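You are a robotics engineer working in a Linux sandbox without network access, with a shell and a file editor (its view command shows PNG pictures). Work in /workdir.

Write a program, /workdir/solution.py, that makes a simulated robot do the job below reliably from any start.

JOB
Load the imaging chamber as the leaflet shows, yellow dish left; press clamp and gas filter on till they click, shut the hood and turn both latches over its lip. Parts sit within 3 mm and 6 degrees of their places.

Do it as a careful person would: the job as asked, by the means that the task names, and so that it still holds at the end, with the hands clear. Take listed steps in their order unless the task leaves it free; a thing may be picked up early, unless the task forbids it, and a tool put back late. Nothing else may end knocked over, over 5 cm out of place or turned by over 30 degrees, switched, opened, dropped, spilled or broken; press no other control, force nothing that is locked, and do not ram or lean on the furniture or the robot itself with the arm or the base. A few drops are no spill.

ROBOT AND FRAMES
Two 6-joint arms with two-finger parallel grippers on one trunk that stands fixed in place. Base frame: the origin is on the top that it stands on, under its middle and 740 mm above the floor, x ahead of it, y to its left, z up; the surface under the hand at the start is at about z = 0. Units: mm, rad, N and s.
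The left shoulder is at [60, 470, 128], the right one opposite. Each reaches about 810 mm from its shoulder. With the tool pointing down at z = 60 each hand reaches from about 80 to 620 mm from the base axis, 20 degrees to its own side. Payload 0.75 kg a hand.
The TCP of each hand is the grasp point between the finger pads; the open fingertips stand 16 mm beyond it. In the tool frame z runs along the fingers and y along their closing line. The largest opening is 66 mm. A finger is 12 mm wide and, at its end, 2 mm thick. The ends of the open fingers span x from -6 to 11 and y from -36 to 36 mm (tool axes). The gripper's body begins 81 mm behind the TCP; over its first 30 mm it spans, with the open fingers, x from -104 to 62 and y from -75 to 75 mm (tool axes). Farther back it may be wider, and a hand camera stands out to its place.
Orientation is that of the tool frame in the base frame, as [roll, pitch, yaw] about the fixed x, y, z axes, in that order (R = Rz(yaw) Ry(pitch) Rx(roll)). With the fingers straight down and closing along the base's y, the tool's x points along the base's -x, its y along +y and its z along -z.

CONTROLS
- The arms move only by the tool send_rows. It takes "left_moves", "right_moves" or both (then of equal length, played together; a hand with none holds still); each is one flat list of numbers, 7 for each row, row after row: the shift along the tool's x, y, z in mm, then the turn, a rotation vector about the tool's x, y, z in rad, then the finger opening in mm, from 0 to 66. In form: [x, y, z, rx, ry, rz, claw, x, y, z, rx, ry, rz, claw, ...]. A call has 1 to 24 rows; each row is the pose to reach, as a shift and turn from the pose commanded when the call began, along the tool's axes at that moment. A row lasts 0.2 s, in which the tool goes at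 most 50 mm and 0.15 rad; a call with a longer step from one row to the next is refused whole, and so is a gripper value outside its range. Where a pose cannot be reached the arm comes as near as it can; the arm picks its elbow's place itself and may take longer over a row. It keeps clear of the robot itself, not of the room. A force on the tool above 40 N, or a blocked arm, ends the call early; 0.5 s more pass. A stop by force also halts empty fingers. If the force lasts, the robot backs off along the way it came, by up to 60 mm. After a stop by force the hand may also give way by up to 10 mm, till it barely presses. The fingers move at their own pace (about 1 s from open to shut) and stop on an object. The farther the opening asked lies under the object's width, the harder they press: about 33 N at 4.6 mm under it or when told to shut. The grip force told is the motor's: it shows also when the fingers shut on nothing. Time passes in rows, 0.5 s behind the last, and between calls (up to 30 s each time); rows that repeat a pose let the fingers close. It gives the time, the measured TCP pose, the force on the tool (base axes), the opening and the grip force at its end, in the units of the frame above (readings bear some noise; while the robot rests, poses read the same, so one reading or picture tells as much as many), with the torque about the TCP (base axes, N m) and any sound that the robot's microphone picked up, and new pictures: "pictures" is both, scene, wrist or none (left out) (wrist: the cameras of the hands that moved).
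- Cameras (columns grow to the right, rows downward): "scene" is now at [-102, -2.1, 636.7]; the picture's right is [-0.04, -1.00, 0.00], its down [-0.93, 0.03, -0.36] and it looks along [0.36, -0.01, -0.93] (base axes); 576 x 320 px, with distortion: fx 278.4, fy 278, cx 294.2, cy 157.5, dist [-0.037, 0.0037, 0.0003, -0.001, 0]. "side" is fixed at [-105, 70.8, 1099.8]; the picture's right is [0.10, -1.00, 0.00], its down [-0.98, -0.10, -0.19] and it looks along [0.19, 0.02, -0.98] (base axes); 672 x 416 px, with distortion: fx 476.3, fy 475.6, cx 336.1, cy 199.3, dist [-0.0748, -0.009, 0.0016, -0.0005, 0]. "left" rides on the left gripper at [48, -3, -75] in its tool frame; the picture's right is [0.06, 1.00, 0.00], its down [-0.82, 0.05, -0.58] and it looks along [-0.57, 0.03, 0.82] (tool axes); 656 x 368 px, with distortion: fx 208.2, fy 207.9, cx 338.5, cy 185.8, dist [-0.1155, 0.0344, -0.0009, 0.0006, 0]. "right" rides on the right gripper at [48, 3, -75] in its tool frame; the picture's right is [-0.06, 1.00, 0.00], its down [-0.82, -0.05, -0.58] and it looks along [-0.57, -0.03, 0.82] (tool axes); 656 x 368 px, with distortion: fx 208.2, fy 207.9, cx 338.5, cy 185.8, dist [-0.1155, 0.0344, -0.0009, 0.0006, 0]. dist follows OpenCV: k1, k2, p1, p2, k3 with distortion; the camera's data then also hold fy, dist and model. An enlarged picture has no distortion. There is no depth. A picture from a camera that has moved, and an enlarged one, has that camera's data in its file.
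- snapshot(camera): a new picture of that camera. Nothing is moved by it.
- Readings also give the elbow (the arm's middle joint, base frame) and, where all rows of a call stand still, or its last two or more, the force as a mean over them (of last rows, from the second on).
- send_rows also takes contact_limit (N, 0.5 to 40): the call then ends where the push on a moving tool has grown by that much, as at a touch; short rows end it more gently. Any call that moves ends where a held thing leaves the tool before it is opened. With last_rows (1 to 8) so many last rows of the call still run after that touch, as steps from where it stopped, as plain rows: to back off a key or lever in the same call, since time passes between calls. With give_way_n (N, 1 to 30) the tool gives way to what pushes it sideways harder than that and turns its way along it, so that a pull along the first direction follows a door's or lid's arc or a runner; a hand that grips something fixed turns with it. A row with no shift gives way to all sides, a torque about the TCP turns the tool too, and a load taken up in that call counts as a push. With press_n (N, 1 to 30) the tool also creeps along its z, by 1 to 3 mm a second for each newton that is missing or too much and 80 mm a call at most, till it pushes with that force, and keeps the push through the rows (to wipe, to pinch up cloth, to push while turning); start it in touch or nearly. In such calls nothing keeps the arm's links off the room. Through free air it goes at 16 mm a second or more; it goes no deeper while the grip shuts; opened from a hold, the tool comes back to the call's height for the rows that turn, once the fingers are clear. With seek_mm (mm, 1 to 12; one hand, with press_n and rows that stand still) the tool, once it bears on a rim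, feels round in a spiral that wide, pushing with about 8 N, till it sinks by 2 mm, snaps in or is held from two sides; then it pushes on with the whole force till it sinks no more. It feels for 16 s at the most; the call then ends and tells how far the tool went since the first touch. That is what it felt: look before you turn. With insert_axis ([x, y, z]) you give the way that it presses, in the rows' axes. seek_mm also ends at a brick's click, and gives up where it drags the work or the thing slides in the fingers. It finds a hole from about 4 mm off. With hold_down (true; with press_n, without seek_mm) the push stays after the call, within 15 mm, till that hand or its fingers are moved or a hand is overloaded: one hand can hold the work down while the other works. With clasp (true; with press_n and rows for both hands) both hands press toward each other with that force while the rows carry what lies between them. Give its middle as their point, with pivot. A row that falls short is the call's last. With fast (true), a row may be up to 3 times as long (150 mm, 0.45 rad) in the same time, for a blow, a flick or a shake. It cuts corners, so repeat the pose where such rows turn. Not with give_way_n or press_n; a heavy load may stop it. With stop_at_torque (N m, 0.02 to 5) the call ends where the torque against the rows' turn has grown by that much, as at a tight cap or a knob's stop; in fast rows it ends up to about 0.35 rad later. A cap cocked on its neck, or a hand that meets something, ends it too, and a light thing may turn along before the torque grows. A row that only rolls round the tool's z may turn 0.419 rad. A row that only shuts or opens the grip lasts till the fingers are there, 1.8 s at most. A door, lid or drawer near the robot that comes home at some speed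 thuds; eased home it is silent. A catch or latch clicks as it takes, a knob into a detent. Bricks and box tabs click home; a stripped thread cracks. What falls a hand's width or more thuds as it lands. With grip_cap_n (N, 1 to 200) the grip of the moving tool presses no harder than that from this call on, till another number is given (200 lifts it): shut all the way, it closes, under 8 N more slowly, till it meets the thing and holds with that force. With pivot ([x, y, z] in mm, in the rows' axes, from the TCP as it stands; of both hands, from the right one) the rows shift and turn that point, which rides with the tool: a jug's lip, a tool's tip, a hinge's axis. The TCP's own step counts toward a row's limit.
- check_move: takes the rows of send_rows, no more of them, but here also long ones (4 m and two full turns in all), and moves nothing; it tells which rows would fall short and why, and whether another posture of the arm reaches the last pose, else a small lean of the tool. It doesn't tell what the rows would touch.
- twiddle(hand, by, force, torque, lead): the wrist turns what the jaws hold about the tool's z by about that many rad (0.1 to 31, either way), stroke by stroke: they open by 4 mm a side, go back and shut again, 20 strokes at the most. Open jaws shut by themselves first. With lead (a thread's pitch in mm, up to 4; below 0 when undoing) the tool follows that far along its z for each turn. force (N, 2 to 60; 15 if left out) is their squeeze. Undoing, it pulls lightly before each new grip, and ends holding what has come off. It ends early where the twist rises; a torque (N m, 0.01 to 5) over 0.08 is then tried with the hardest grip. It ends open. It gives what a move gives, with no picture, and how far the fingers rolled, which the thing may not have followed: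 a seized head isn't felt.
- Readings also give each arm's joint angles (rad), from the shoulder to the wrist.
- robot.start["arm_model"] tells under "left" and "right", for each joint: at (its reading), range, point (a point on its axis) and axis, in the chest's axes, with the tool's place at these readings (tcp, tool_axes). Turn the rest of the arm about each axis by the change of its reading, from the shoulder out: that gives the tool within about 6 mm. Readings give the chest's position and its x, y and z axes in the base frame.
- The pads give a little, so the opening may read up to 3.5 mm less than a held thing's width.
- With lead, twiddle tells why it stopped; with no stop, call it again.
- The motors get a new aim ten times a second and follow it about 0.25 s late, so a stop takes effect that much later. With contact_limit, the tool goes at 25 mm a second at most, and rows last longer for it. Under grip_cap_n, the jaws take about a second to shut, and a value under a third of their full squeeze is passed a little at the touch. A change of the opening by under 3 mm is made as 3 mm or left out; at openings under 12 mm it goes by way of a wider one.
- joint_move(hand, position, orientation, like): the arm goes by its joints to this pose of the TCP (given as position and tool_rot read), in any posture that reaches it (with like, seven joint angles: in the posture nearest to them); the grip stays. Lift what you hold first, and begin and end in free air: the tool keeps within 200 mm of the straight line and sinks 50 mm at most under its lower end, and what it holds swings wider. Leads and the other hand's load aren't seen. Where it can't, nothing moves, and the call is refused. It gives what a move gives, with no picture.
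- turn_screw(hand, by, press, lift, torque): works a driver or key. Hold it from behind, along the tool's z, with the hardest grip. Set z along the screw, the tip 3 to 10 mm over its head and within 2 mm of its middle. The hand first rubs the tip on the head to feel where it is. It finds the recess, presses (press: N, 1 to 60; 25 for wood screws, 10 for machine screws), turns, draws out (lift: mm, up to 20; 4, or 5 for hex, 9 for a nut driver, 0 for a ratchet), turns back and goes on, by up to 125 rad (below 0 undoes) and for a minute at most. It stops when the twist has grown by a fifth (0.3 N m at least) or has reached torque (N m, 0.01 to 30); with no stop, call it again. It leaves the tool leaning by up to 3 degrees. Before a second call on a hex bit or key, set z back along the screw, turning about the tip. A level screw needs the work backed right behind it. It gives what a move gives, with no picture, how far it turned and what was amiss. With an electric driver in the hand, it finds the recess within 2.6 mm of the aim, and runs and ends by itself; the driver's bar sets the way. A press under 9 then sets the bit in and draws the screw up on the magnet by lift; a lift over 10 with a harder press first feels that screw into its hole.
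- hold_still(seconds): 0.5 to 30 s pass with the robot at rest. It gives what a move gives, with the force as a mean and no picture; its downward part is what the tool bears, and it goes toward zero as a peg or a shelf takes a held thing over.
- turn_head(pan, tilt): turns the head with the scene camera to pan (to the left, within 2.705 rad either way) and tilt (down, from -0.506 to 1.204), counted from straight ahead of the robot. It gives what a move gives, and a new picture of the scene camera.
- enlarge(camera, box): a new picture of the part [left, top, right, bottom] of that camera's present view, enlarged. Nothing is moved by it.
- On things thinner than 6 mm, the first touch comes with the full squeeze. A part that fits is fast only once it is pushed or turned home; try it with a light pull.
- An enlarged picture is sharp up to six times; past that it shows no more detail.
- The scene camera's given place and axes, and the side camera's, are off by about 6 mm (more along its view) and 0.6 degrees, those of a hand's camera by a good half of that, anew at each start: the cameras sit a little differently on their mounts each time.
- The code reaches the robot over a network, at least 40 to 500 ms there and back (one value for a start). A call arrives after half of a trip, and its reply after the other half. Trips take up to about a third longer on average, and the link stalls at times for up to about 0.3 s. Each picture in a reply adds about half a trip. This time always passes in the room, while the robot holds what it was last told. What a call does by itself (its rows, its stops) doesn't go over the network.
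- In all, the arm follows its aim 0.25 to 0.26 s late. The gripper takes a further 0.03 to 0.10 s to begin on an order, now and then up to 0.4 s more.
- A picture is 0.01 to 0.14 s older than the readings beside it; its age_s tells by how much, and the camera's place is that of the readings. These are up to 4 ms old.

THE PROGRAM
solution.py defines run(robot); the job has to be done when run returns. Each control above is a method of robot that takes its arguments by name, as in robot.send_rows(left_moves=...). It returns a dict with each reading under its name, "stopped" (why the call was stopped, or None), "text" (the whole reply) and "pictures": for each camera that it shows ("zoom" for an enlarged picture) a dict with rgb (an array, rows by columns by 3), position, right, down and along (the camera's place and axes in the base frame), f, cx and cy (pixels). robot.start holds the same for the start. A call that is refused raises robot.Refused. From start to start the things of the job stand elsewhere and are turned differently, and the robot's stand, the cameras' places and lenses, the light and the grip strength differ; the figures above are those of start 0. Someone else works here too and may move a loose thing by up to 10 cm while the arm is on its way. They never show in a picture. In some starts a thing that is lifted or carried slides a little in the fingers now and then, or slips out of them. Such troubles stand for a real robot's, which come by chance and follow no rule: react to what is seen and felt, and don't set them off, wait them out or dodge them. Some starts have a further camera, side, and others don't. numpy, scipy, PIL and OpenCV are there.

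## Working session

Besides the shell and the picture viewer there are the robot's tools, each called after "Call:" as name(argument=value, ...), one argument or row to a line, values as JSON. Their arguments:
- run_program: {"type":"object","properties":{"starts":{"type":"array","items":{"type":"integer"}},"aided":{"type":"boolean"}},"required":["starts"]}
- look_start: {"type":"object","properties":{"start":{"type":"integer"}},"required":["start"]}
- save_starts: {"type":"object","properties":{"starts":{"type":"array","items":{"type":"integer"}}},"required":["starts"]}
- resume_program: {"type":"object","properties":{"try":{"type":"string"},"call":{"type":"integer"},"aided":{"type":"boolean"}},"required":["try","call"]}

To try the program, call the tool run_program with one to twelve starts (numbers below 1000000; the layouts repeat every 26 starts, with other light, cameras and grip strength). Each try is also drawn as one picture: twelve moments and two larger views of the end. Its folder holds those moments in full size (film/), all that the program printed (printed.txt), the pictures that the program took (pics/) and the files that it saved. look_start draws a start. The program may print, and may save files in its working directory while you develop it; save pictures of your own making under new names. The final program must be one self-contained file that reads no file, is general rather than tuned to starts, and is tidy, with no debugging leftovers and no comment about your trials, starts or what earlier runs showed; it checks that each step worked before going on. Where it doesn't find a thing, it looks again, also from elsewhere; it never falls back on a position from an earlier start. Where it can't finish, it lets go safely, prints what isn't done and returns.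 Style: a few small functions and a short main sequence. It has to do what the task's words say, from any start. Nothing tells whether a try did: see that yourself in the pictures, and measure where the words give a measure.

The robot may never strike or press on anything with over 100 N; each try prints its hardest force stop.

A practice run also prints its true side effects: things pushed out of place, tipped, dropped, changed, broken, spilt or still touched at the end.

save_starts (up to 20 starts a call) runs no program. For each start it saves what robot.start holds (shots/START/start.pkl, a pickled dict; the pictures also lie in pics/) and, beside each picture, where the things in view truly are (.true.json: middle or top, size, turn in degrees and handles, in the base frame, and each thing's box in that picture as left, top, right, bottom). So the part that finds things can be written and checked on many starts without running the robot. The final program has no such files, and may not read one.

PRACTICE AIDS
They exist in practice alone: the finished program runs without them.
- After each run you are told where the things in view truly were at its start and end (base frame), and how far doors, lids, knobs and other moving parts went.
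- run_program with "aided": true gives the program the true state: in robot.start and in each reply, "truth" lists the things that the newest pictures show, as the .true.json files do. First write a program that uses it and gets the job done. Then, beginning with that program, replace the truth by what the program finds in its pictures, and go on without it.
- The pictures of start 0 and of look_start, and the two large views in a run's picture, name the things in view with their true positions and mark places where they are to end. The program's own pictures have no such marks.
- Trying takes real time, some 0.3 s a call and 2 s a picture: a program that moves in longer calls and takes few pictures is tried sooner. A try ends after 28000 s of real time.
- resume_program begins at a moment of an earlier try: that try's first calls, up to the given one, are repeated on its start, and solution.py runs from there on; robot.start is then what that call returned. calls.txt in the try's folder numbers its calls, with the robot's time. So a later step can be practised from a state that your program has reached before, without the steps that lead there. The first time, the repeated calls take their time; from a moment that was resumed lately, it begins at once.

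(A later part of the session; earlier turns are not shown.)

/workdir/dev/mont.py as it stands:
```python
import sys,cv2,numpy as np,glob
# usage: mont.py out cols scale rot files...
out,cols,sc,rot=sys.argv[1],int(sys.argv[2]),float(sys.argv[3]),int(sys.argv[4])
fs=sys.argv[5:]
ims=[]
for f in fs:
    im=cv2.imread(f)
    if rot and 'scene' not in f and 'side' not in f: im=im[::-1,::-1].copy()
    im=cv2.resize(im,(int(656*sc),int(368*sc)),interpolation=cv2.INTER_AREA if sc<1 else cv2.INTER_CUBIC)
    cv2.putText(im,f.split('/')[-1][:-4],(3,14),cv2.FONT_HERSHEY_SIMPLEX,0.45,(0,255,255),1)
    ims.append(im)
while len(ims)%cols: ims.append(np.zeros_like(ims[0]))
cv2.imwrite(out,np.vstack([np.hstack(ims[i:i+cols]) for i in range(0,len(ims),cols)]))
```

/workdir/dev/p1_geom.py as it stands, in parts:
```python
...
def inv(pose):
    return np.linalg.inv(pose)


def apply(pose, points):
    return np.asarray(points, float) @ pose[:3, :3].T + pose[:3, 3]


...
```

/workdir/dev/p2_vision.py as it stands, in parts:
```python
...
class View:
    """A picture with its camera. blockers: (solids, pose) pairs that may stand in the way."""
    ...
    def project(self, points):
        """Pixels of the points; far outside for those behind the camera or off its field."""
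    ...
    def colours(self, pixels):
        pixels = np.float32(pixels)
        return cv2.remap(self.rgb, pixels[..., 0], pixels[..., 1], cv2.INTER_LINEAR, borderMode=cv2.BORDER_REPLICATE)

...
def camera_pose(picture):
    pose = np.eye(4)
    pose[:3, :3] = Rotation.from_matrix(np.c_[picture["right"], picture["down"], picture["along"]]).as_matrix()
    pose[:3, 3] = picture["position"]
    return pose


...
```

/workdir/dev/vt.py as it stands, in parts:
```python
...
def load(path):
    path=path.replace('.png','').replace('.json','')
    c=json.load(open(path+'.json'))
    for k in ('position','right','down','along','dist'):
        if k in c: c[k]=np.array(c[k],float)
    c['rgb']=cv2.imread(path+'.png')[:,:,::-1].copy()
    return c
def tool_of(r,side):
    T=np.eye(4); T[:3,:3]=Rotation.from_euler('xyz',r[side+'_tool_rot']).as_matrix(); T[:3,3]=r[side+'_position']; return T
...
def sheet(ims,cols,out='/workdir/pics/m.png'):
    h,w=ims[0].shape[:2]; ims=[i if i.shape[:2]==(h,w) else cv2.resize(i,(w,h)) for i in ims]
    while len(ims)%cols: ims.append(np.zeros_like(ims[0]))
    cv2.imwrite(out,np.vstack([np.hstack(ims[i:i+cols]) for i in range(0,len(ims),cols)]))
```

```bash
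cd /workdir; ls runs/006_start0 runs/006_start0/pics runs/008_start0/pics runs/009_start0/pics | head -150; cat shots/0/pics/000_scene.true.json; cat dev/f1.py; ls pics
```

```text
runs/006_start0:
calls.txt
film
film.png
pics
printed.txt
solution.py

runs/006_start0/pics:
000_left.json
000_left.png
000_right.json
000_right.png
000_scene.json
000_scene.png
000_side.json
000_side.png
001_zoom.json
001_zoom.png
002_zoom.json
002_zoom.png
003_zoom.json
003_zoom.png
004_zoom.json
004_zoom.png
005_zoom.json
005_zoom.png
006_zoom.json
006_zoom.png
007_zoom.json
007_zoom.png
008_zoom.json
008_zoom.png
009_zoom.json
009_zoom.png
010_zoom.json
010_zoom.png
011_zoom.json
011_zoom.png
012_zoom.json
012_zoom.png
013_zoom.json
013_zoom.png

runs/008_start0/pics:
000_left.json
000_left.png
000_right.json
000_right.png
000_scene.json
000_scene.png
000_side.json
000_side.png
005_right.json
005_right.png
006_zoom.json
006_zoom.png
007_zoom.json
007_zoom.png
008_zoom.json
008_zoom.png
009_zoom.json
009_zoom.png
013_right.json
013_right.png
014_zoom.json
014_zoom.png
018_right.json
018_right.png
019_zoom.json
019_zoom.png
023_right.json
023_right.png
024_zoom.json
024_zoom.png
031_left.json
031_left.png
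032_zoom.json
032_zoom.png
033_zoom.json
033_zoom.png
034_zoom.json
034_zoom.png
035_zoom.json
035_zoom.png
036_zoom.json
036_zoom.png
040_left.json
040_left.png
041_zoom.json
041_zoom.png
046_left.json
046_left.png
047_zoom.json
047_zoom.png
048_zoom.json
048_zoom.png
052_left.json
052_left.png
054_zoom.json
054_zoom.png

runs/009_start0/pics:
000_left.json
000_left.png
000_right.json
000_right.png
000_scene.json
000_scene.png
000_side.json
000_side.png
005_right.json
005_right.png
006_zoom.json
006_zoom.png
007_right.json
007_right.png
008_zoom.json
008_zoom.png
009_right.json
009_right.png
011_zoom.json
011_zoom.png
012_right.json
012_right.png
013_zoom.json
013_zoom.png
014_right.json
014_right.png
015_zoom.json
015_zoom.png
016_right.json
016_right.png
018_zoom.json
018_zoom.png
019_right.json
019_right.png
020_zoom.json
020_zoom.png
021_right.json
021_right.png
023_zoom.json
023_zoom.png
024_right.json
024_right.png
025_zoom.json
025_zoom.png
026_right.json
026_right.png
028_zoom.json
{"time_s": 0.0, "things": [{"name": "wick trough", "centre": [270.0, 264.0, 10.0], "size": [140.0, 24.0, 19.0], "yaw": -84.0, "tilt": 0, "foot_top_z": [0.0, 19.0], "box": [160, 109, 216, 126]}, {"name": "dish carrier", "centre": [160.0, 316.0, 17.0], "size": [140.0, 60.0, 34.0], "yaw": -97.0, "tilt": 0, "foot_top_z": [0.0, 34.0], "box": [133, 144, 194, 172]}, {"name": "imaging dish", "centre": [65.0, -191.0, 7.0], "size": [35.0, 35.0, 14.0], "yaw": -87.0, "tilt": 0, "foot_top_z": [0.0, 14.0], "box": [364, 181, 381, 198]}, {"name": "dish cover", "centre": [148.0, -149.0, 5.0], "size": [41.0, 41.0, 10.0], "yaw": -57.0, "tilt": 0, "foot_top_z": [0.0, 10.0], "box": [343, 150, 360, 166]}, {"name": "imaging dish", "centre": [51.0, -98.0, 7.0], "size": [35.0, 35.0, 14.0], "yaw": -87.0, "tilt":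 0, "foot_top_z": [0.0, 14.0], "box": [327, 188, 342, 205]}, {"name": "dish cover", "centre": [208.0, -230.0, 5.0], "size": [41.0, 41.0, 10.0], "yaw": -61.0, "tilt": 0, "foot_top_z": [0.0, 10.0], "box": [372, 128, 389, 143]}, {"name": "dish clamp", "centre": [10.0, 288.0, 8.0], "size": [114.0, 44.0, 16.0], "yaw": -57.0, "tilt": 0, "foot_top_z": [0.0, 17.0], "box": [143, 200, 191, 238]}, {"name": "gas filter", "centre": [260.0, -126.0, 24.0], "size": [30.0, 30.0, 32.0], "yaw": -76.0, "tilt": 0, "foot_top_z": [8.0, 40.0], "box": [334, 109, 346, 121]}, {"name": "chamber hood", "centre": [266.0, 70.0, 85.0], "handles": [[287.0, 70.0, 148.0]], "moves": "turns", "axis": [0.0, 1.0, 0.0], "pivot": [228.0, 70.0, 24.0], "now": 105.0, "shut_open": [0.0, 105.0], "box": [218, 71, 297, 129]}, {"name": "leaflet", "centre": [423.0, 340.0, 133.0], "size": [420.0, 193.0, 265.0], "yaw": -88.0, "tilt": 0, "foot_top_z": [0.0, 265.0], "box": [27, -11, 243, 107]}, {"name": "filter peg", "centre": [260.0, -126.0, 7.0], "size": [43.0, 43.0, 14.0], "yaw": -76.0, "tilt": 0, "foot_top_z": [0.0, 14.0], "box": [329, 112, 346, 127]}, {"name": "right hood latch", "centre": [87.0, 14.0, 38.0], "handles": [[87.0, 15.0, 42.0]], "moves": "turns", "axis": [0.0, 0.0, 1.0], "pivot": [87.0, 15.0, 29.0], "now": 0.0, "shut_open": [90.0, 0.0], "box": [279, 176, 292, 183]}, {"name": "left hood latch", "centre": [87.0, 126.0, 38.0], "handles": [[87.0, 125.0, 42.0]], "moves": "turns", "axis": [0.0, 0.0, -1.0], "pivot": [87.0, 125.0, 29.0], "now": 0.0, "shut_open": [90.0, 0.0], "box": [230, 178, 243, 184]}]}from vt import *
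from scipy.optimize import least_squares
# finger pad face from start-0 left picture (3x picks), assuming pad plane y=-+33
st=pickle.load(open('../shots/0/start.pkl','rb'))
c=st['pictures']['left']; M=inv(tool_of(st,'left'))@camera_pose(c); print(M)
v=View(c,M)
def back(u,y):
    u=np.array(u)/3-1/3
    f=lambda p: v.project([p[0],y,p[1]])[0]-u
    return least_squares(f,[0,0]).x
for u in [(797,440),(807,490),(605,1030),(560,1040),(265,820),(258,760),(310,650),(420,592),(545,598),(755,537),(577,990)]: print('L',back(u,-33))
for u in [(1203,462),(1193,508),(1345,1030),(1380,1050),(1665,860),(1683,790),(1640,680),(1540,637),(1455,636),(1240,558),(1382,1003)]: print('R',back(u,33))
lay.png
m.png
m2.png
```

View /workdir/start0/pics/000_side.png

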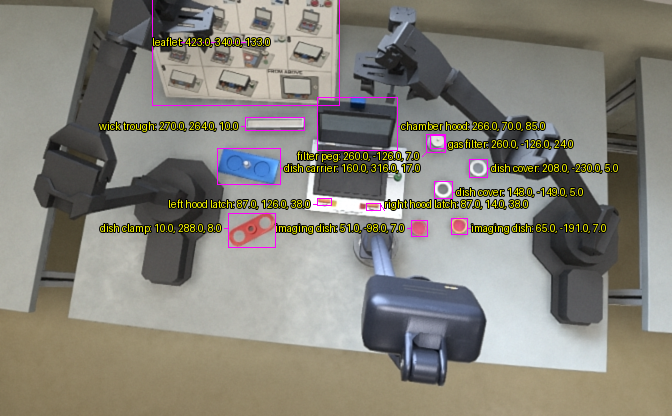

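```bash
cd /workdir; python3 dev/mont.py pics/m.png 3 0.9 0 runs/006_start0/pics/00[1-9]_zoom.png runs/006_start0/pics/01[0-3]_zoom.png; python3 dev/mont.py pics/m2.png 3 0.9 1 runs/008_start0/pics/0*_zoom.png; cat runs/008_start0/solution.py | tail -40; cat runs/009_start0/solution.py | tail -45
```

```text
                rows+=list(s.R.T@(q-s.p))+list(Ro.from_matrix(s.R.T@Q).as_rotvec())+[claw]
            k=dict(kw)
            if way: k.pop('pictures',None)
            s.r=s.robot.send_rows(**{s.side+'_moves':[float(v) for v in rows]},**k)
            s.p,s.R=part[-1]; s.claw=claw
            if s.r['stopped']:
                print('stopped',s.r['stopped']); break
        return s.r
def project(c,P):
    P=np.atleast_2d(P)-c['position']
    x=P@c['right']/(P@c['along']); y=P@c['down']/(P@c['along'])
    if 'dist' in c:
        k1,k2,p1,p2,k3=c['dist']; r2=x*x+y*y; g=1+k1*r2+k2*r2**2+k3*r2**3
        x,y=x*g+2*p1*x*y+p2*(r2+2*x*x), y*g+p1*(r2+2*y*y)+2*p2*x*y
    return np.stack([c['cx']+c['f']*x, c['cy']+c.get('fy',c['f'])*y],-1)
def zoom_at(robot,name,c,P,times):
    u,v=project(c,P)[0]; h,w=c['rgb'].shape[:2]
    a,b=w/times/2,h/times/2
    u=np.clip(u,a,w-a); v=np.clip(v,b,h-b)
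    return robot.enlarge(camera=name,box=[float(u-a),float(v-b),float(u+a),float(v+b)])['pictures']['zoom']
def run(robot):
    L=Arm(robot,'left'); R=Arm(robot,'right')
    def view(A,p,yaw,tilt,targets):
        Q=Rz(yaw)@Ry(-tilt)@DOWN
        A.go([A.p[0],A.p[1],max(A.p[2],150)])
        A.go([p[0],p[1],max(p[2],150)],Q)
        r=A.go(p,Q,pictures='wrist',hold=2); c=r['pictures'][A.side]
        print(A.side,p,A.pos,r[A.side+'_joint angles'])
        for P,z in targets: zoom_at(robot,A.side,c,P,z)
    R.go([288,-150,220])
    view(R,[150,-80,60],np.pi/2,0.85,[([160,-28,20],5),([87,15,30],5),([228,0,25],5),([260,0,120],3)])
    view(R,[200,-170,50],0.6,0.85,[([260,-126,20],6)])
    view(R,[130,-230,50],1.4,0.85,[([148,-149,5],6)])
    view(R,[120,-240,50],2.4,0.85,[([65,-191,5],6)])
    R.go([200,-300,200],DOWN)
    L.go([200,330,250])
    view(L,[150,220,80],-np.pi/2,0.7,[([160,70,10],2),([200,70,10],5),([120,70,10],5),([87,125,30],5),([260,150,120],3)])
    view(L,[230,330,70],-np.pi,0.0,[([160,316,10],2)])
    view(L,[100,300,55],0.2,0.7,[([160,316,20],4),([270,264,10],4)])
    view(L,[60,240,55],2.4,0.7,[([10,288,8],3)])
LOG=[]
def slim(r):
    return {k:v for k,v in r.items() if k!='text'}
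def dump(name='log.pkl'):
    pickle.dump(LOG,open(name,'wb'))
def run(robot):
    L=Arm(robot,'left'); R=Arm(robot,'right')
    T={t['name']:t for t in robot.start['truth']}
    pv=T['chamber hood']['pivot']; O=np.array([pv[0]-83,pv[1],0.])
    LOG.append(slim(robot.start))
    def view(A,p,yaw,tilt=0,roll=0):
        Q=Rz(yaw)@Ry(-tilt)@Rx(roll)@DOWN
        r=A.go(O+p,Q,pictures='wrist',hold=3); c=r['pictures'][A.side]
        d=slim(r); d['side']=A.side; d['cmd']=(A.p.copy(),A.R.copy())
        d['zooms']=[robot.enlarge(camera=A.side,box=b)['pictures']['zoom'] for b in ([160,0,500,190],)]
        LOG.append(d)
        print(A.side,O+p,A.pos,r[A.side+'_joint angles'],r[A.side+'_wrist_force'])
    h=np.pi/2
    R.go([250,-200,200]); L.go([200,300,260])
    R.go([150,-150,150],Rz(h)@DOWN)
    view(R,[0,-100,110],h,0.3)
    view(R,[0,-40,110],h,0.3)
    view(R,[0,-20,60],h,0.3)
    view(R,[0,30,60],h,0.3)
    view(R,[0,-60,60],h,0.0)
    view(R,[0,-60,110],h,0.0)
    view(R,[-20,-100,100],h-0.6,0.2)
    view(R,[-20,-100,100],h+0.4,0.2)
    view(R,[0,-170,100],h,0.5)
    view(R,[100,-250,100],h+0.4,0.4)
    view(R,[-60,-250,100],h-0.3,0.4)
    R.go([250,-250,200])
    L.go([150,250,200],Rz(-h)@DOWN)
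    view(L,[0,100,130],-h,0.2)
    view(L,[0,40,130],-h,0.1)
    view(L,[0,0,60],-h,0.0)
    view(L,[0,50,60],-h,0.0)
    view(L,[-20,0,120],-h+0.7,0.1)
    view(L,[-20,0,120],0,0.15)
    view(L,[-10,0,70],0,0.15)
    view(L,[-10,100,100],-h+0.5,0.2)
    view(L,[0,170,100],-h,0.5)
    view(L,[60,200,120],-h-0.3,0.4)
    view(L,[-80,200,100],-h+0.4,0.4)
    dump()
```

View /workdir/pics/m.png

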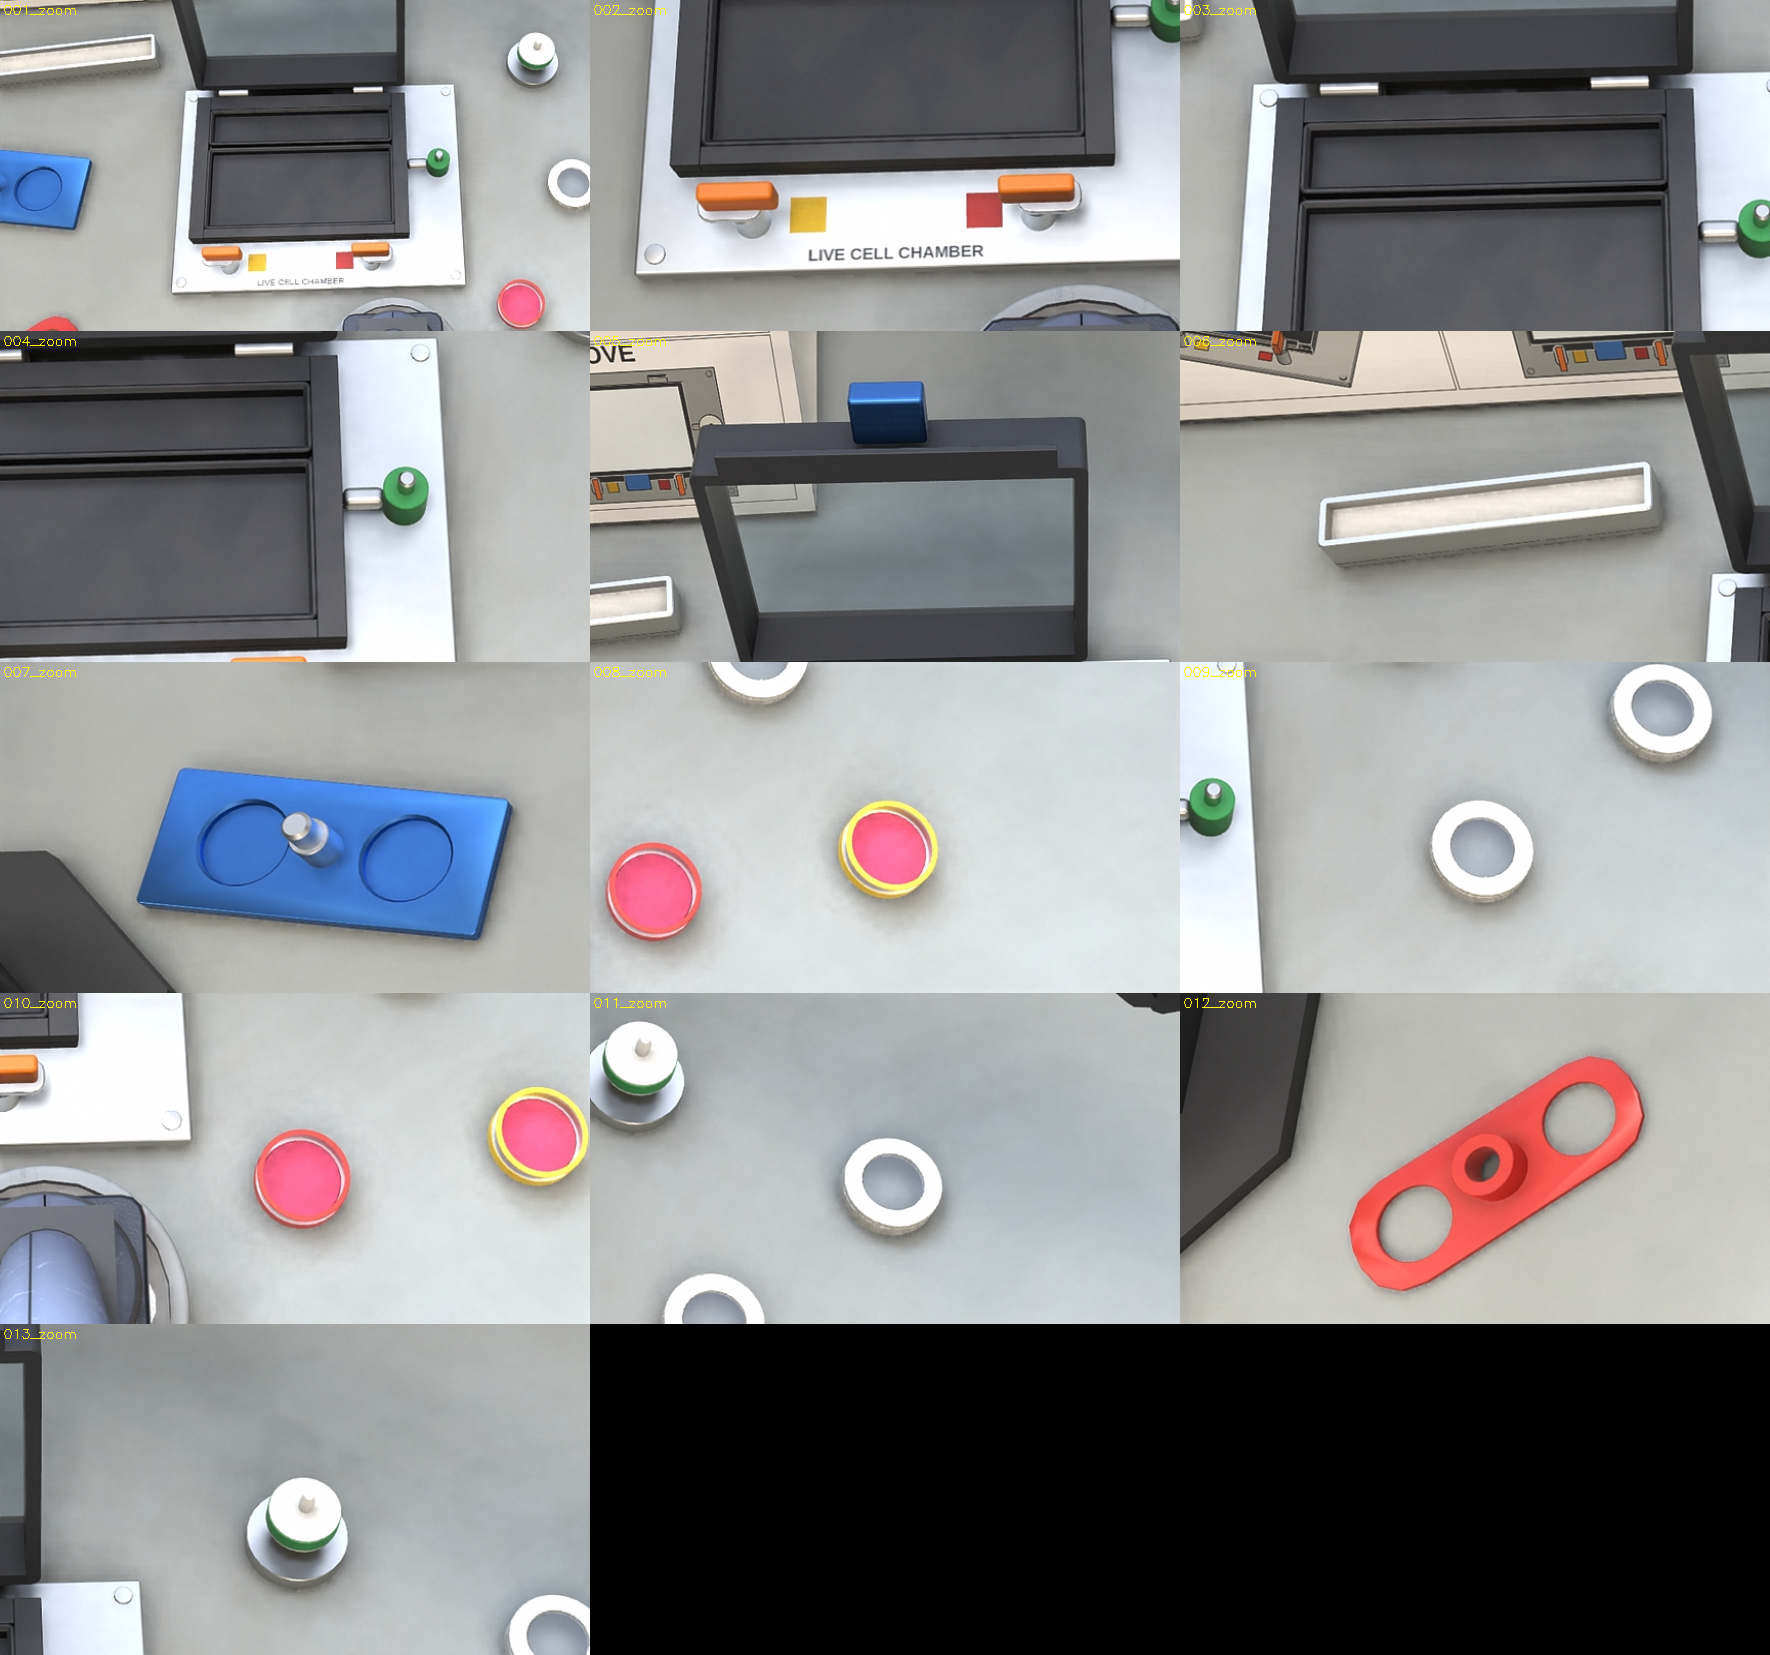

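View /workdir/pics/m2.png

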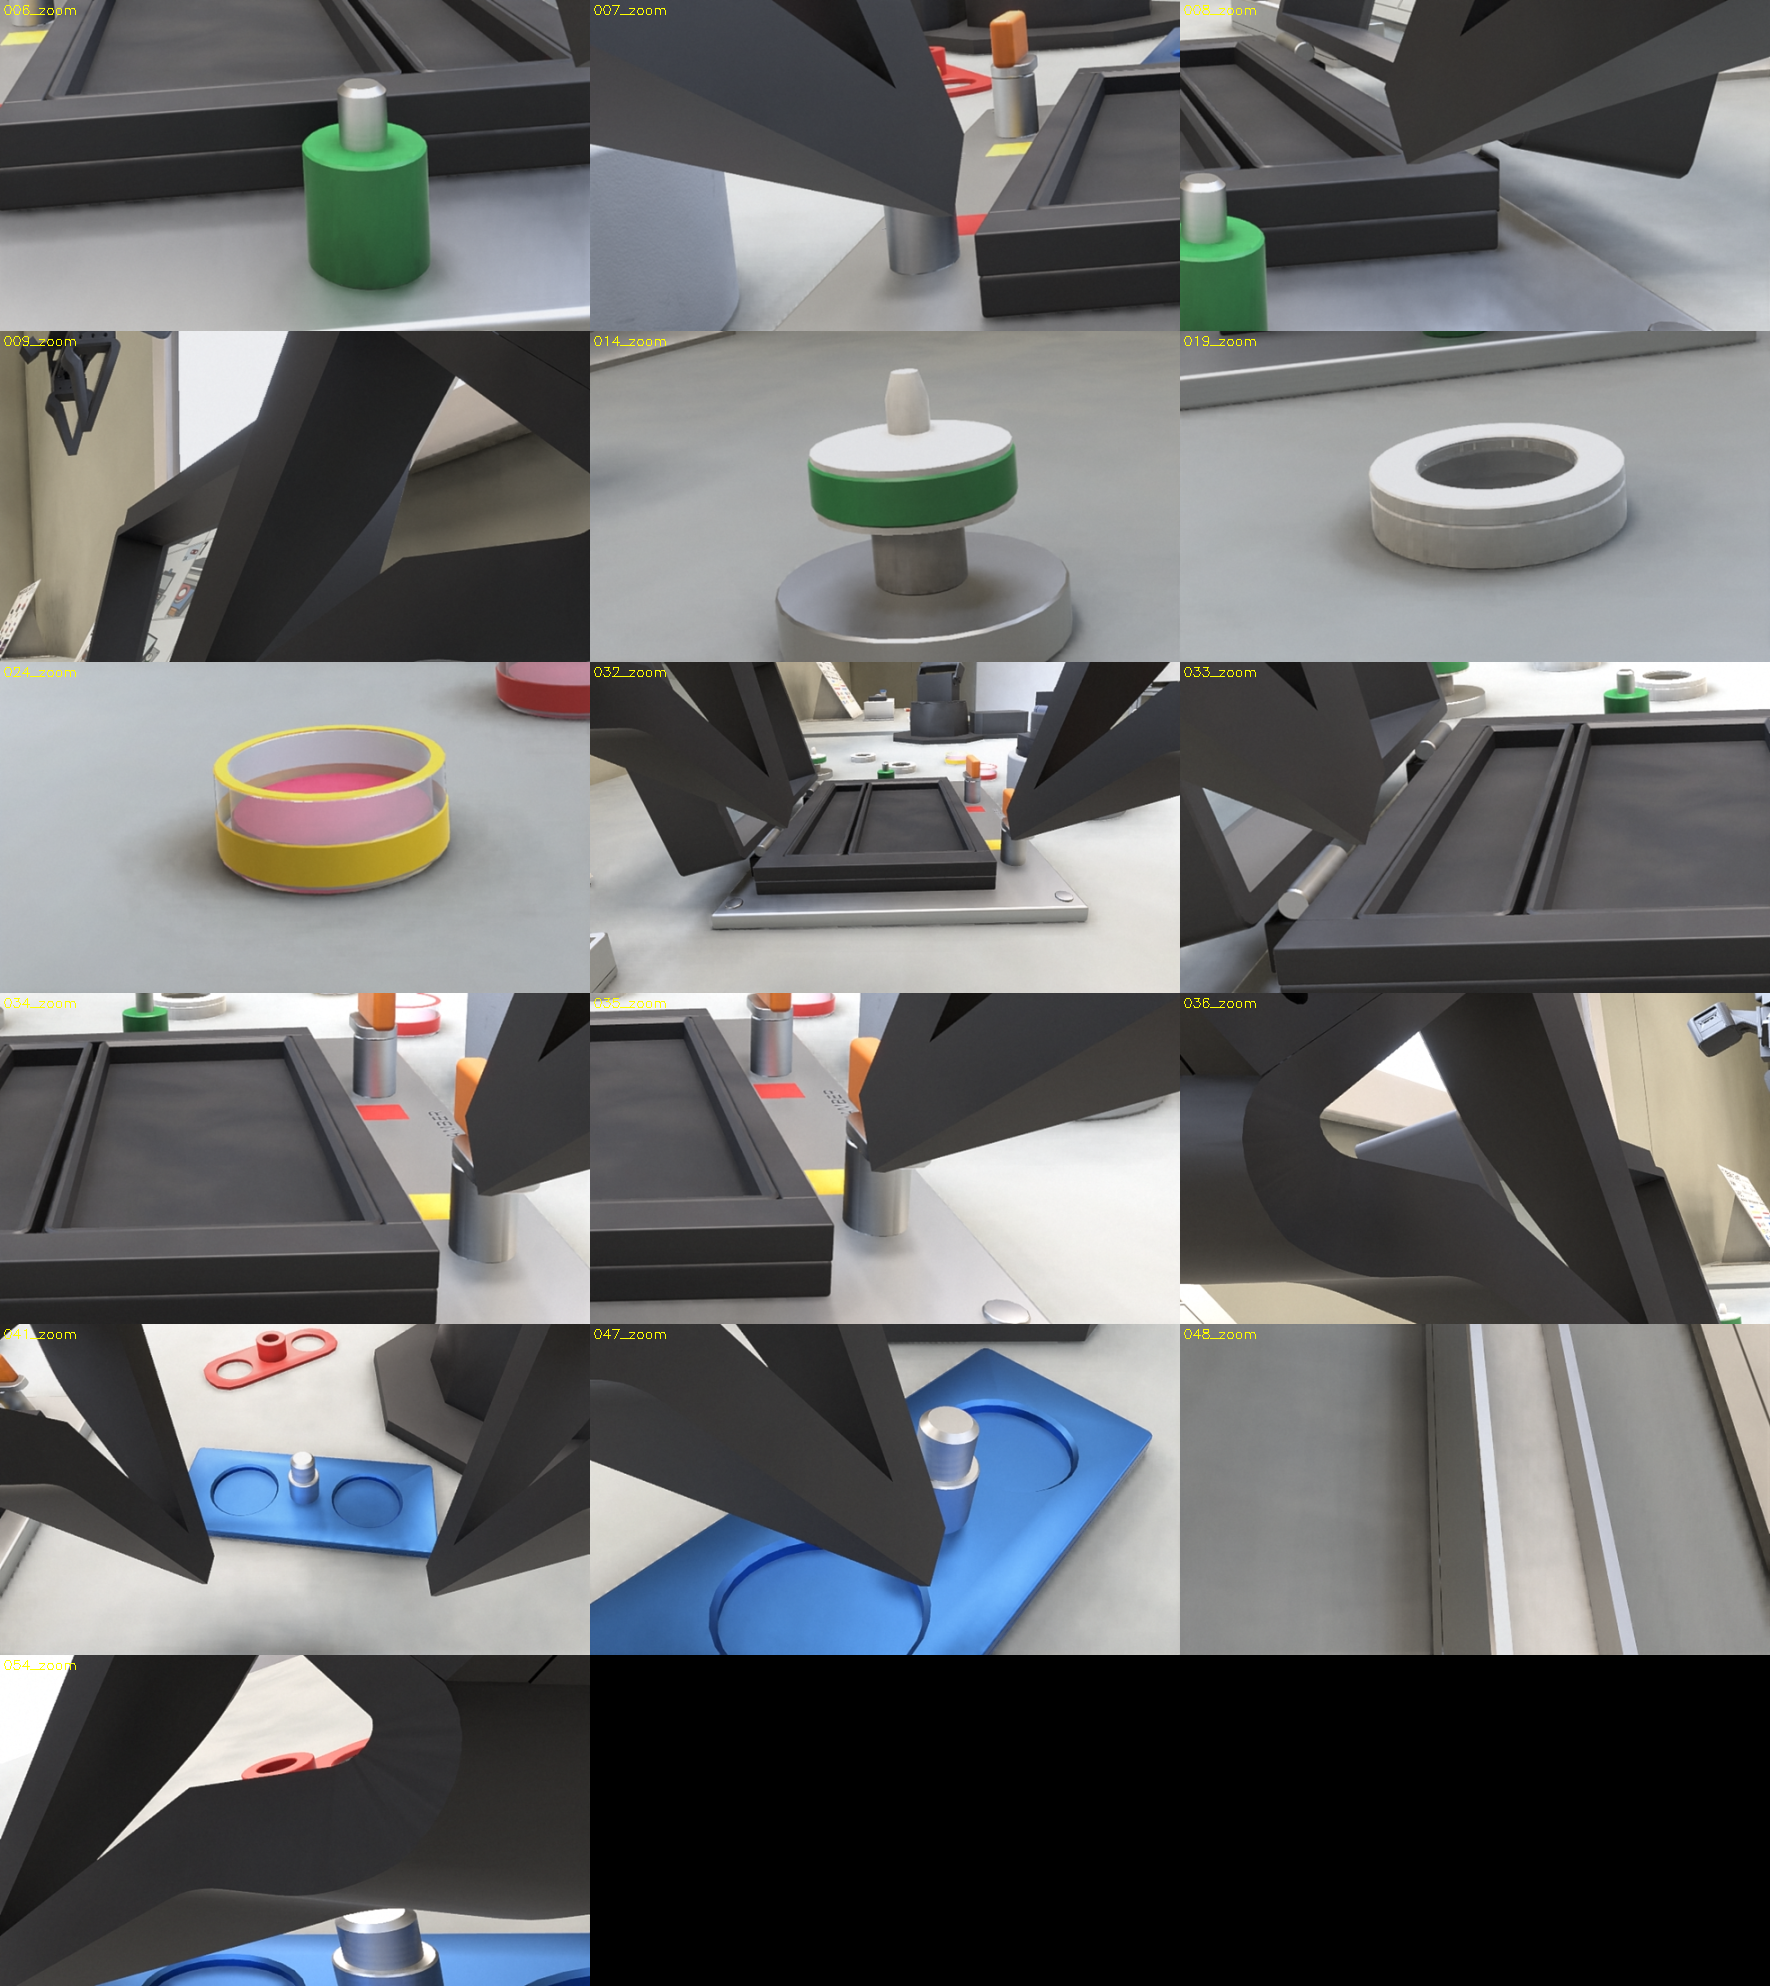

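```bash
cd /workdir/dev; cat > f2.py <<'E'
from vt import *
L=pickle.load(open('../runs/010_start0/log.pkl','rb'))
F=[d for d in L if d.get('kind')=='finger']
ims=[]
for d in F[:4]:
    s=d['side']; c=d['pictures'][s]; print(s,d[s+'_opening'],c['cx'],c['cy'],c['f'],c['dist']); print(inv(tool_of(d,s))@camera_pose(c))
    z=d['zooms'][0]; print(z['rgb'].shape,z['f'],z['cx'],z['cy'],z['right'],c['right'])
    for p in (c,z): ims.append(cv2.resize((255*(p['rgb']/255)**.55).astype(np.uint8)[:,:,::-1],(984,552),interpolation=cv2.INTER_CUBIC))
sheet(ims,2)
E
python3 f2.py
```

```text
left 66.0 338.5 185.8 208.2 [-0.12  0.03 -0.    0.    0.  ]
[[  0.06  -0.82  -0.57  48.05]
 [  1.     0.05   0.03  -2.67]
 [ -0.    -0.58   0.82 -74.59]
 [  0.     0.     0.     1.  ]]
(373, 656, 3) 538.8 324.0 237.0 [ 0.84 -0.53  0.02] [ 0.84 -0.53  0.02]
left 45.0 338.5 185.8 208.2 [-0.12  0.03 -0.    0.    0.  ]
[[  0.06  -0.82  -0.57  48.01]
 [  1.     0.05   0.03  -2.39]
 [  0.    -0.58   0.82 -74.96]
 [  0.     0.     0.     1.  ]]
(373, 656, 3) 538.8 324.0 237.0 [ 0.84 -0.54  0.03] [ 0.84 -0.54  0.03]
left 25.1 338.5 185.8 208.2 [-0.12  0.03 -0.    0.    0.  ]
[[  0.06  -0.82  -0.57  48.15]
 [  1.     0.05   0.03  -2.4 ]
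 [  0.    -0.58   0.82 -74.71]
 [  0.     0.     0.     1.  ]]
(373, 656, 3) 538.8 324.0 237.0 [ 0.84 -0.54  0.02] [ 0.84 -0.54  0.02]
left 12.0 338.5 185.8 208.2 [-0.12  0.03 -0.    0.    0.  ]
[[  0.06  -0.82  -0.57  47.88]
 [  1.     0.05   0.03  -2.27]
 [  0.    -0.58   0.82 -74.86]
 [  0.     0.     0.     1.  ]]
(373, 656, 3) 538.8 324.0 237.0 [ 0.84 -0.54  0.03] [ 0.84 -0.54  0.03]
```

View /workdir/pics/m.png

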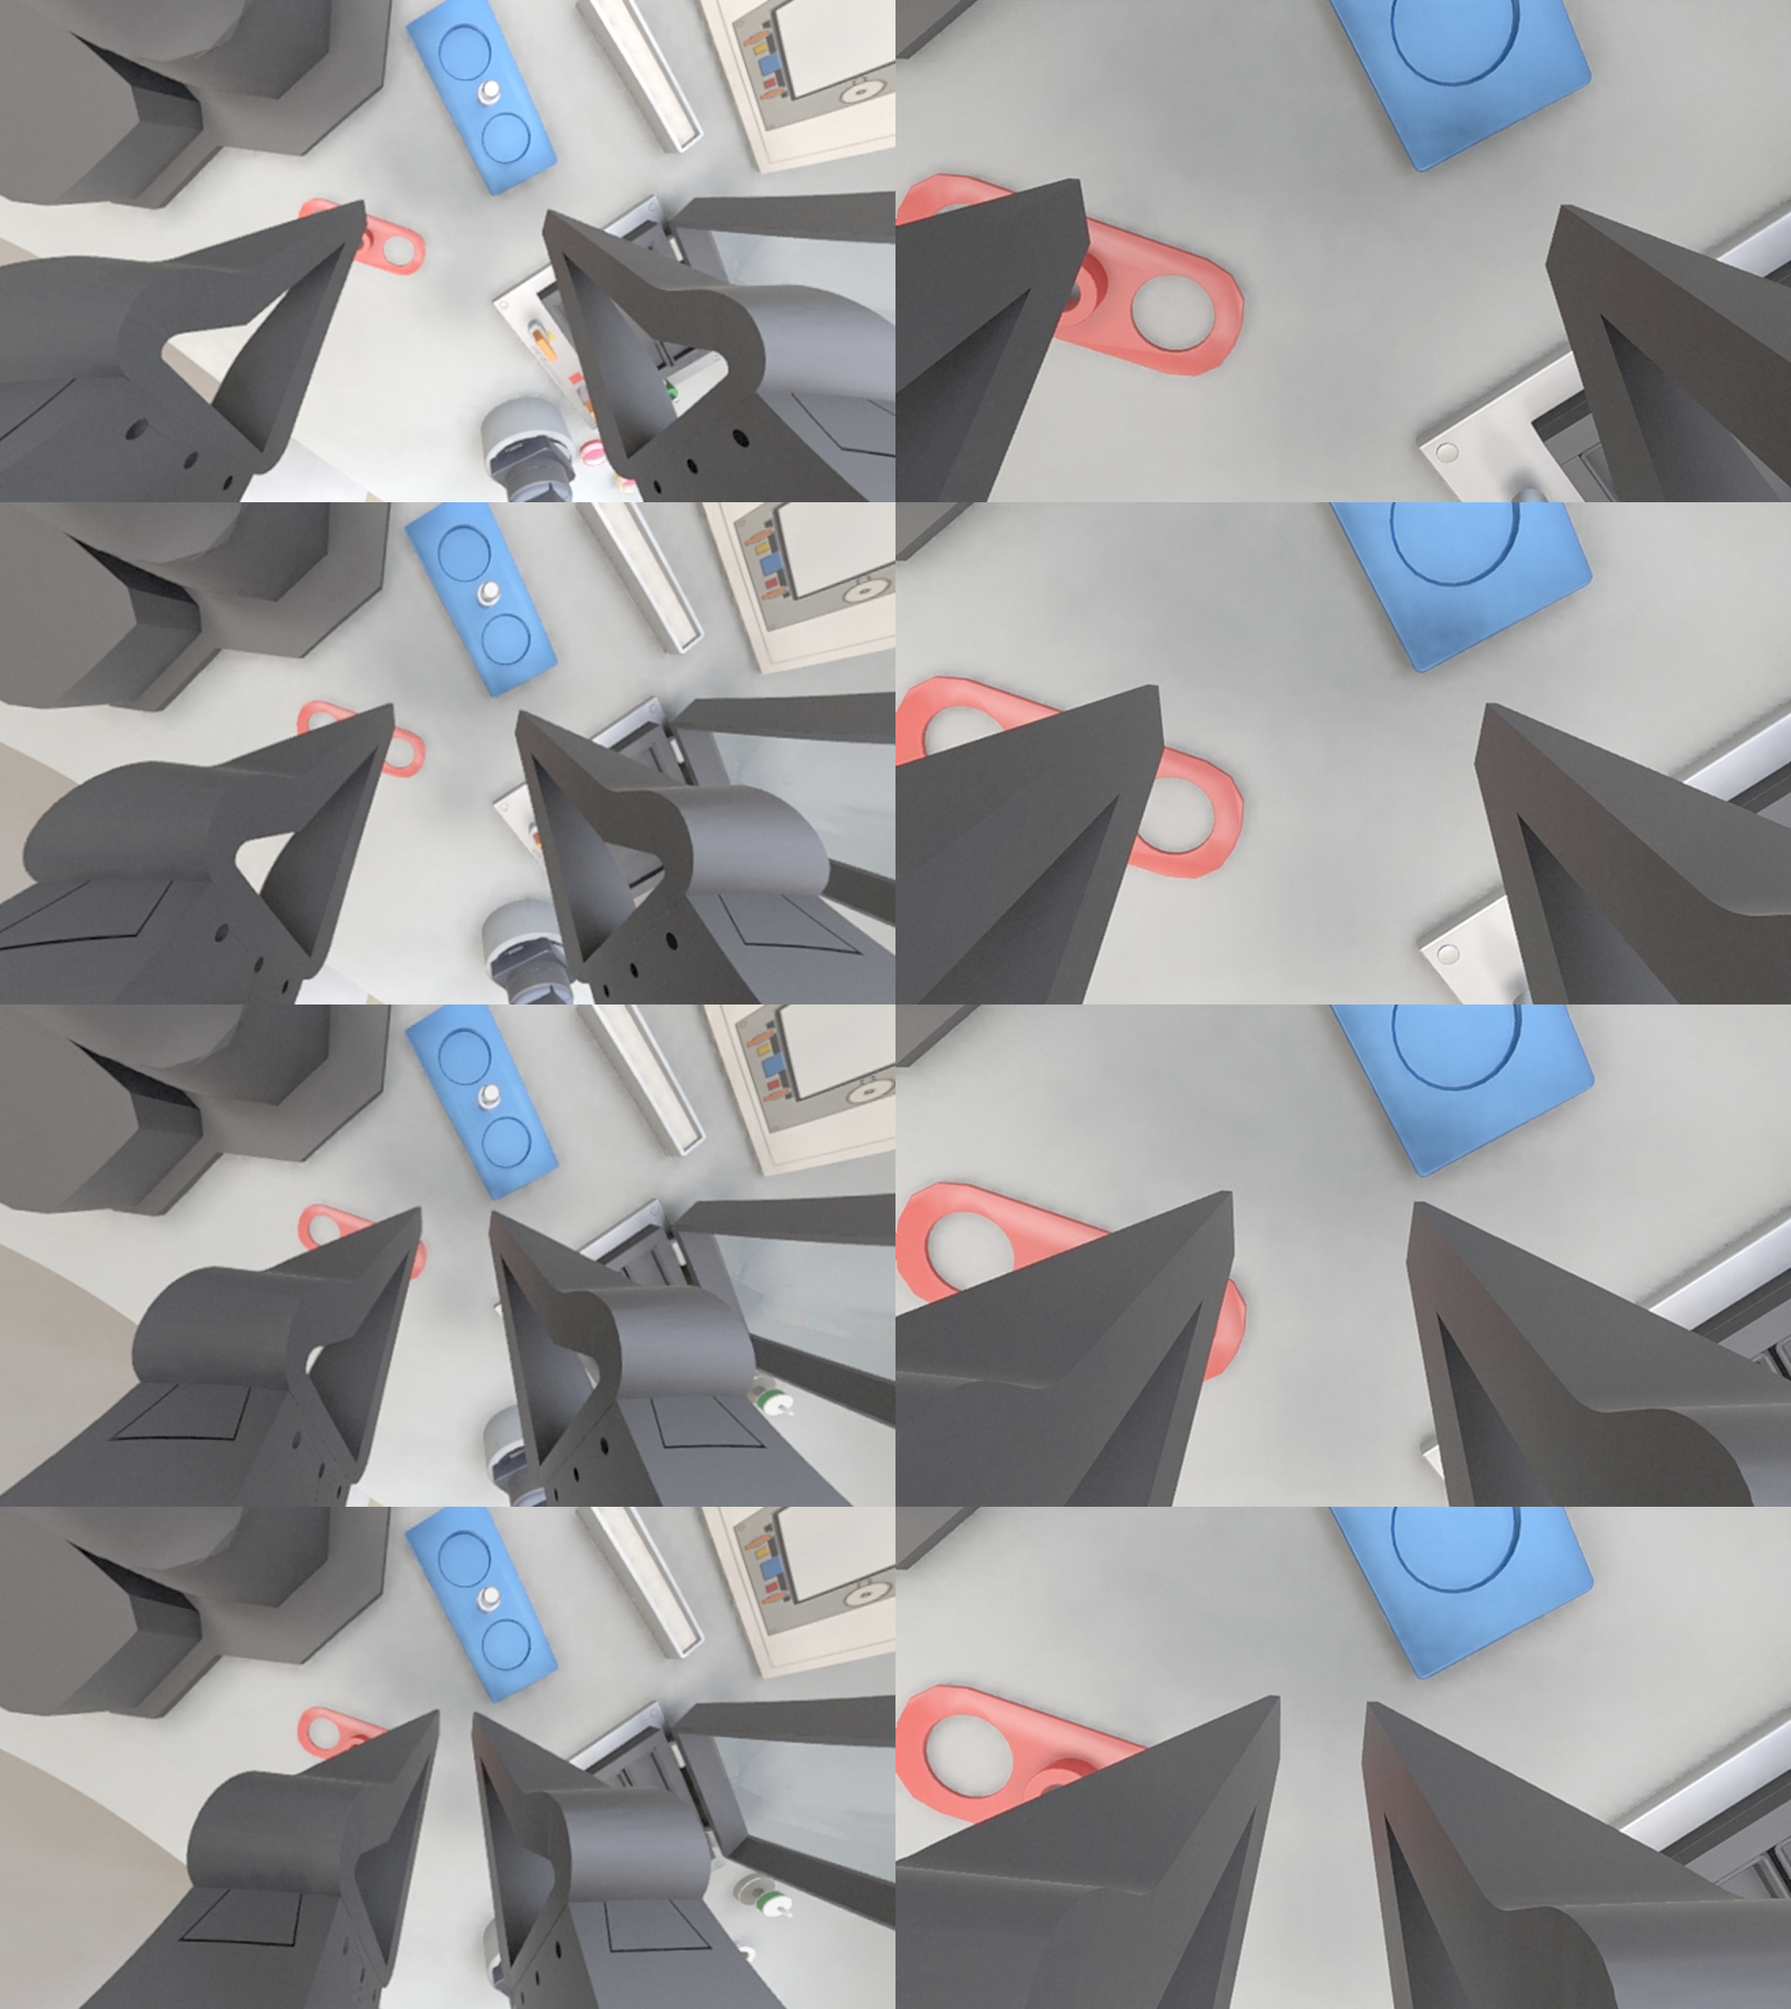

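```bash
cd /workdir/dev; cat > f3.py <<'E'
from vt import *
L=pickle.load(open('../runs/010_start0/log.pkl','rb'))
F=[d for d in L if d.get('kind')=='finger']
# pixel-centre convention: compare zoom with the full picture
for d in F:
    s=d['side']; c=d['pictures'][s]; z=d['zooms'][0]
    vc,vz=View(c),View(z)
    h,w=z['rgb'].shape[:2]; uu,vv=np.meshgrid(np.arange(w),np.arange(h))
    rays=np.c_[(uu.ravel()-vz.centre[0])/vz.focal[0],(vv.ravel()-vz.centre[1])/vz.focal[1],np.ones(h*w)]*100
    px=vc.project(apply(vc.pose,rays)).reshape(h,w,2)
    a=vc.colours(px).mean(-1); b=cv2.GaussianBlur(vz.rgb.mean(-1),(0,0),1.3)
    W=np.eye(2,3,dtype=np.float32); cc,W=cv2.findTransformECC(b,a,W,cv2.MOTION_AFFINE)
    print(s,z['f'],z['cx'],z['cy'],round(cc,4),W[:,:2].ravel().round(4).tolist(),W@[z['cx'],z['cy'],1]-[z['cx'],z['cy']], np.abs(vc.pose-vz.pose).max())
E
python3 f3.py
```

```text
left 538.8 324.0 237.0 0.9958 [1.0020999908447266, 0.0013000000035390258, 0.0006000000284984708, 0.9991999864578247] [-0.97 -0.72] 0.00013377944383963225
left 538.8 324.0 237.0 0.9973 [1.002500057220459, 0.0010999999940395355, 9.999999747378752e-05, 0.9997000098228455] [-1.06 -0.61] 0.10000000000002274
left 538.8 324.0 237.0 0.9978 [1.0022000074386597, 0.0007999999797903001, 0.0, 1.0006999969482422] [-1.05 -0.54] 8.458790829962703e-05
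left 538.8 324.0 237.0 0.9976 [1.0020999908447266, 0.00139999995008111, 0.00019999999494757503, 1.0018999576568604] [-1.   -0.49] 5.9119285671427324e-05
right 538.8 324.0 237.0 0.9969 [1.0024000406265259, -0.00019999999494757503, 0.00039999998989515007, 1.0029000043869019] [-0.94 -0.43] 5.831429205801347e-05
right 538.8 324.0 237.0 0.998 [1.0020999908447266, -0.0008999999845400453, 0.0, 1.000599980354309] [-1.   -0.63] 0.09999999999999432
right 538.8 324.0 237.0 0.9984 [1.0027999877929688, -0.001500000013038516, 0.00039999998989515007, 1.0010000467300415] [-0.93 -0.49] 0.0
right 538.8 324.0 237.0 0.9983 [1.0009000301361084, -0.0005000000237487257, -0.0, 1.0025999546051025] [-0.96 -0.5 ] 0.0
```

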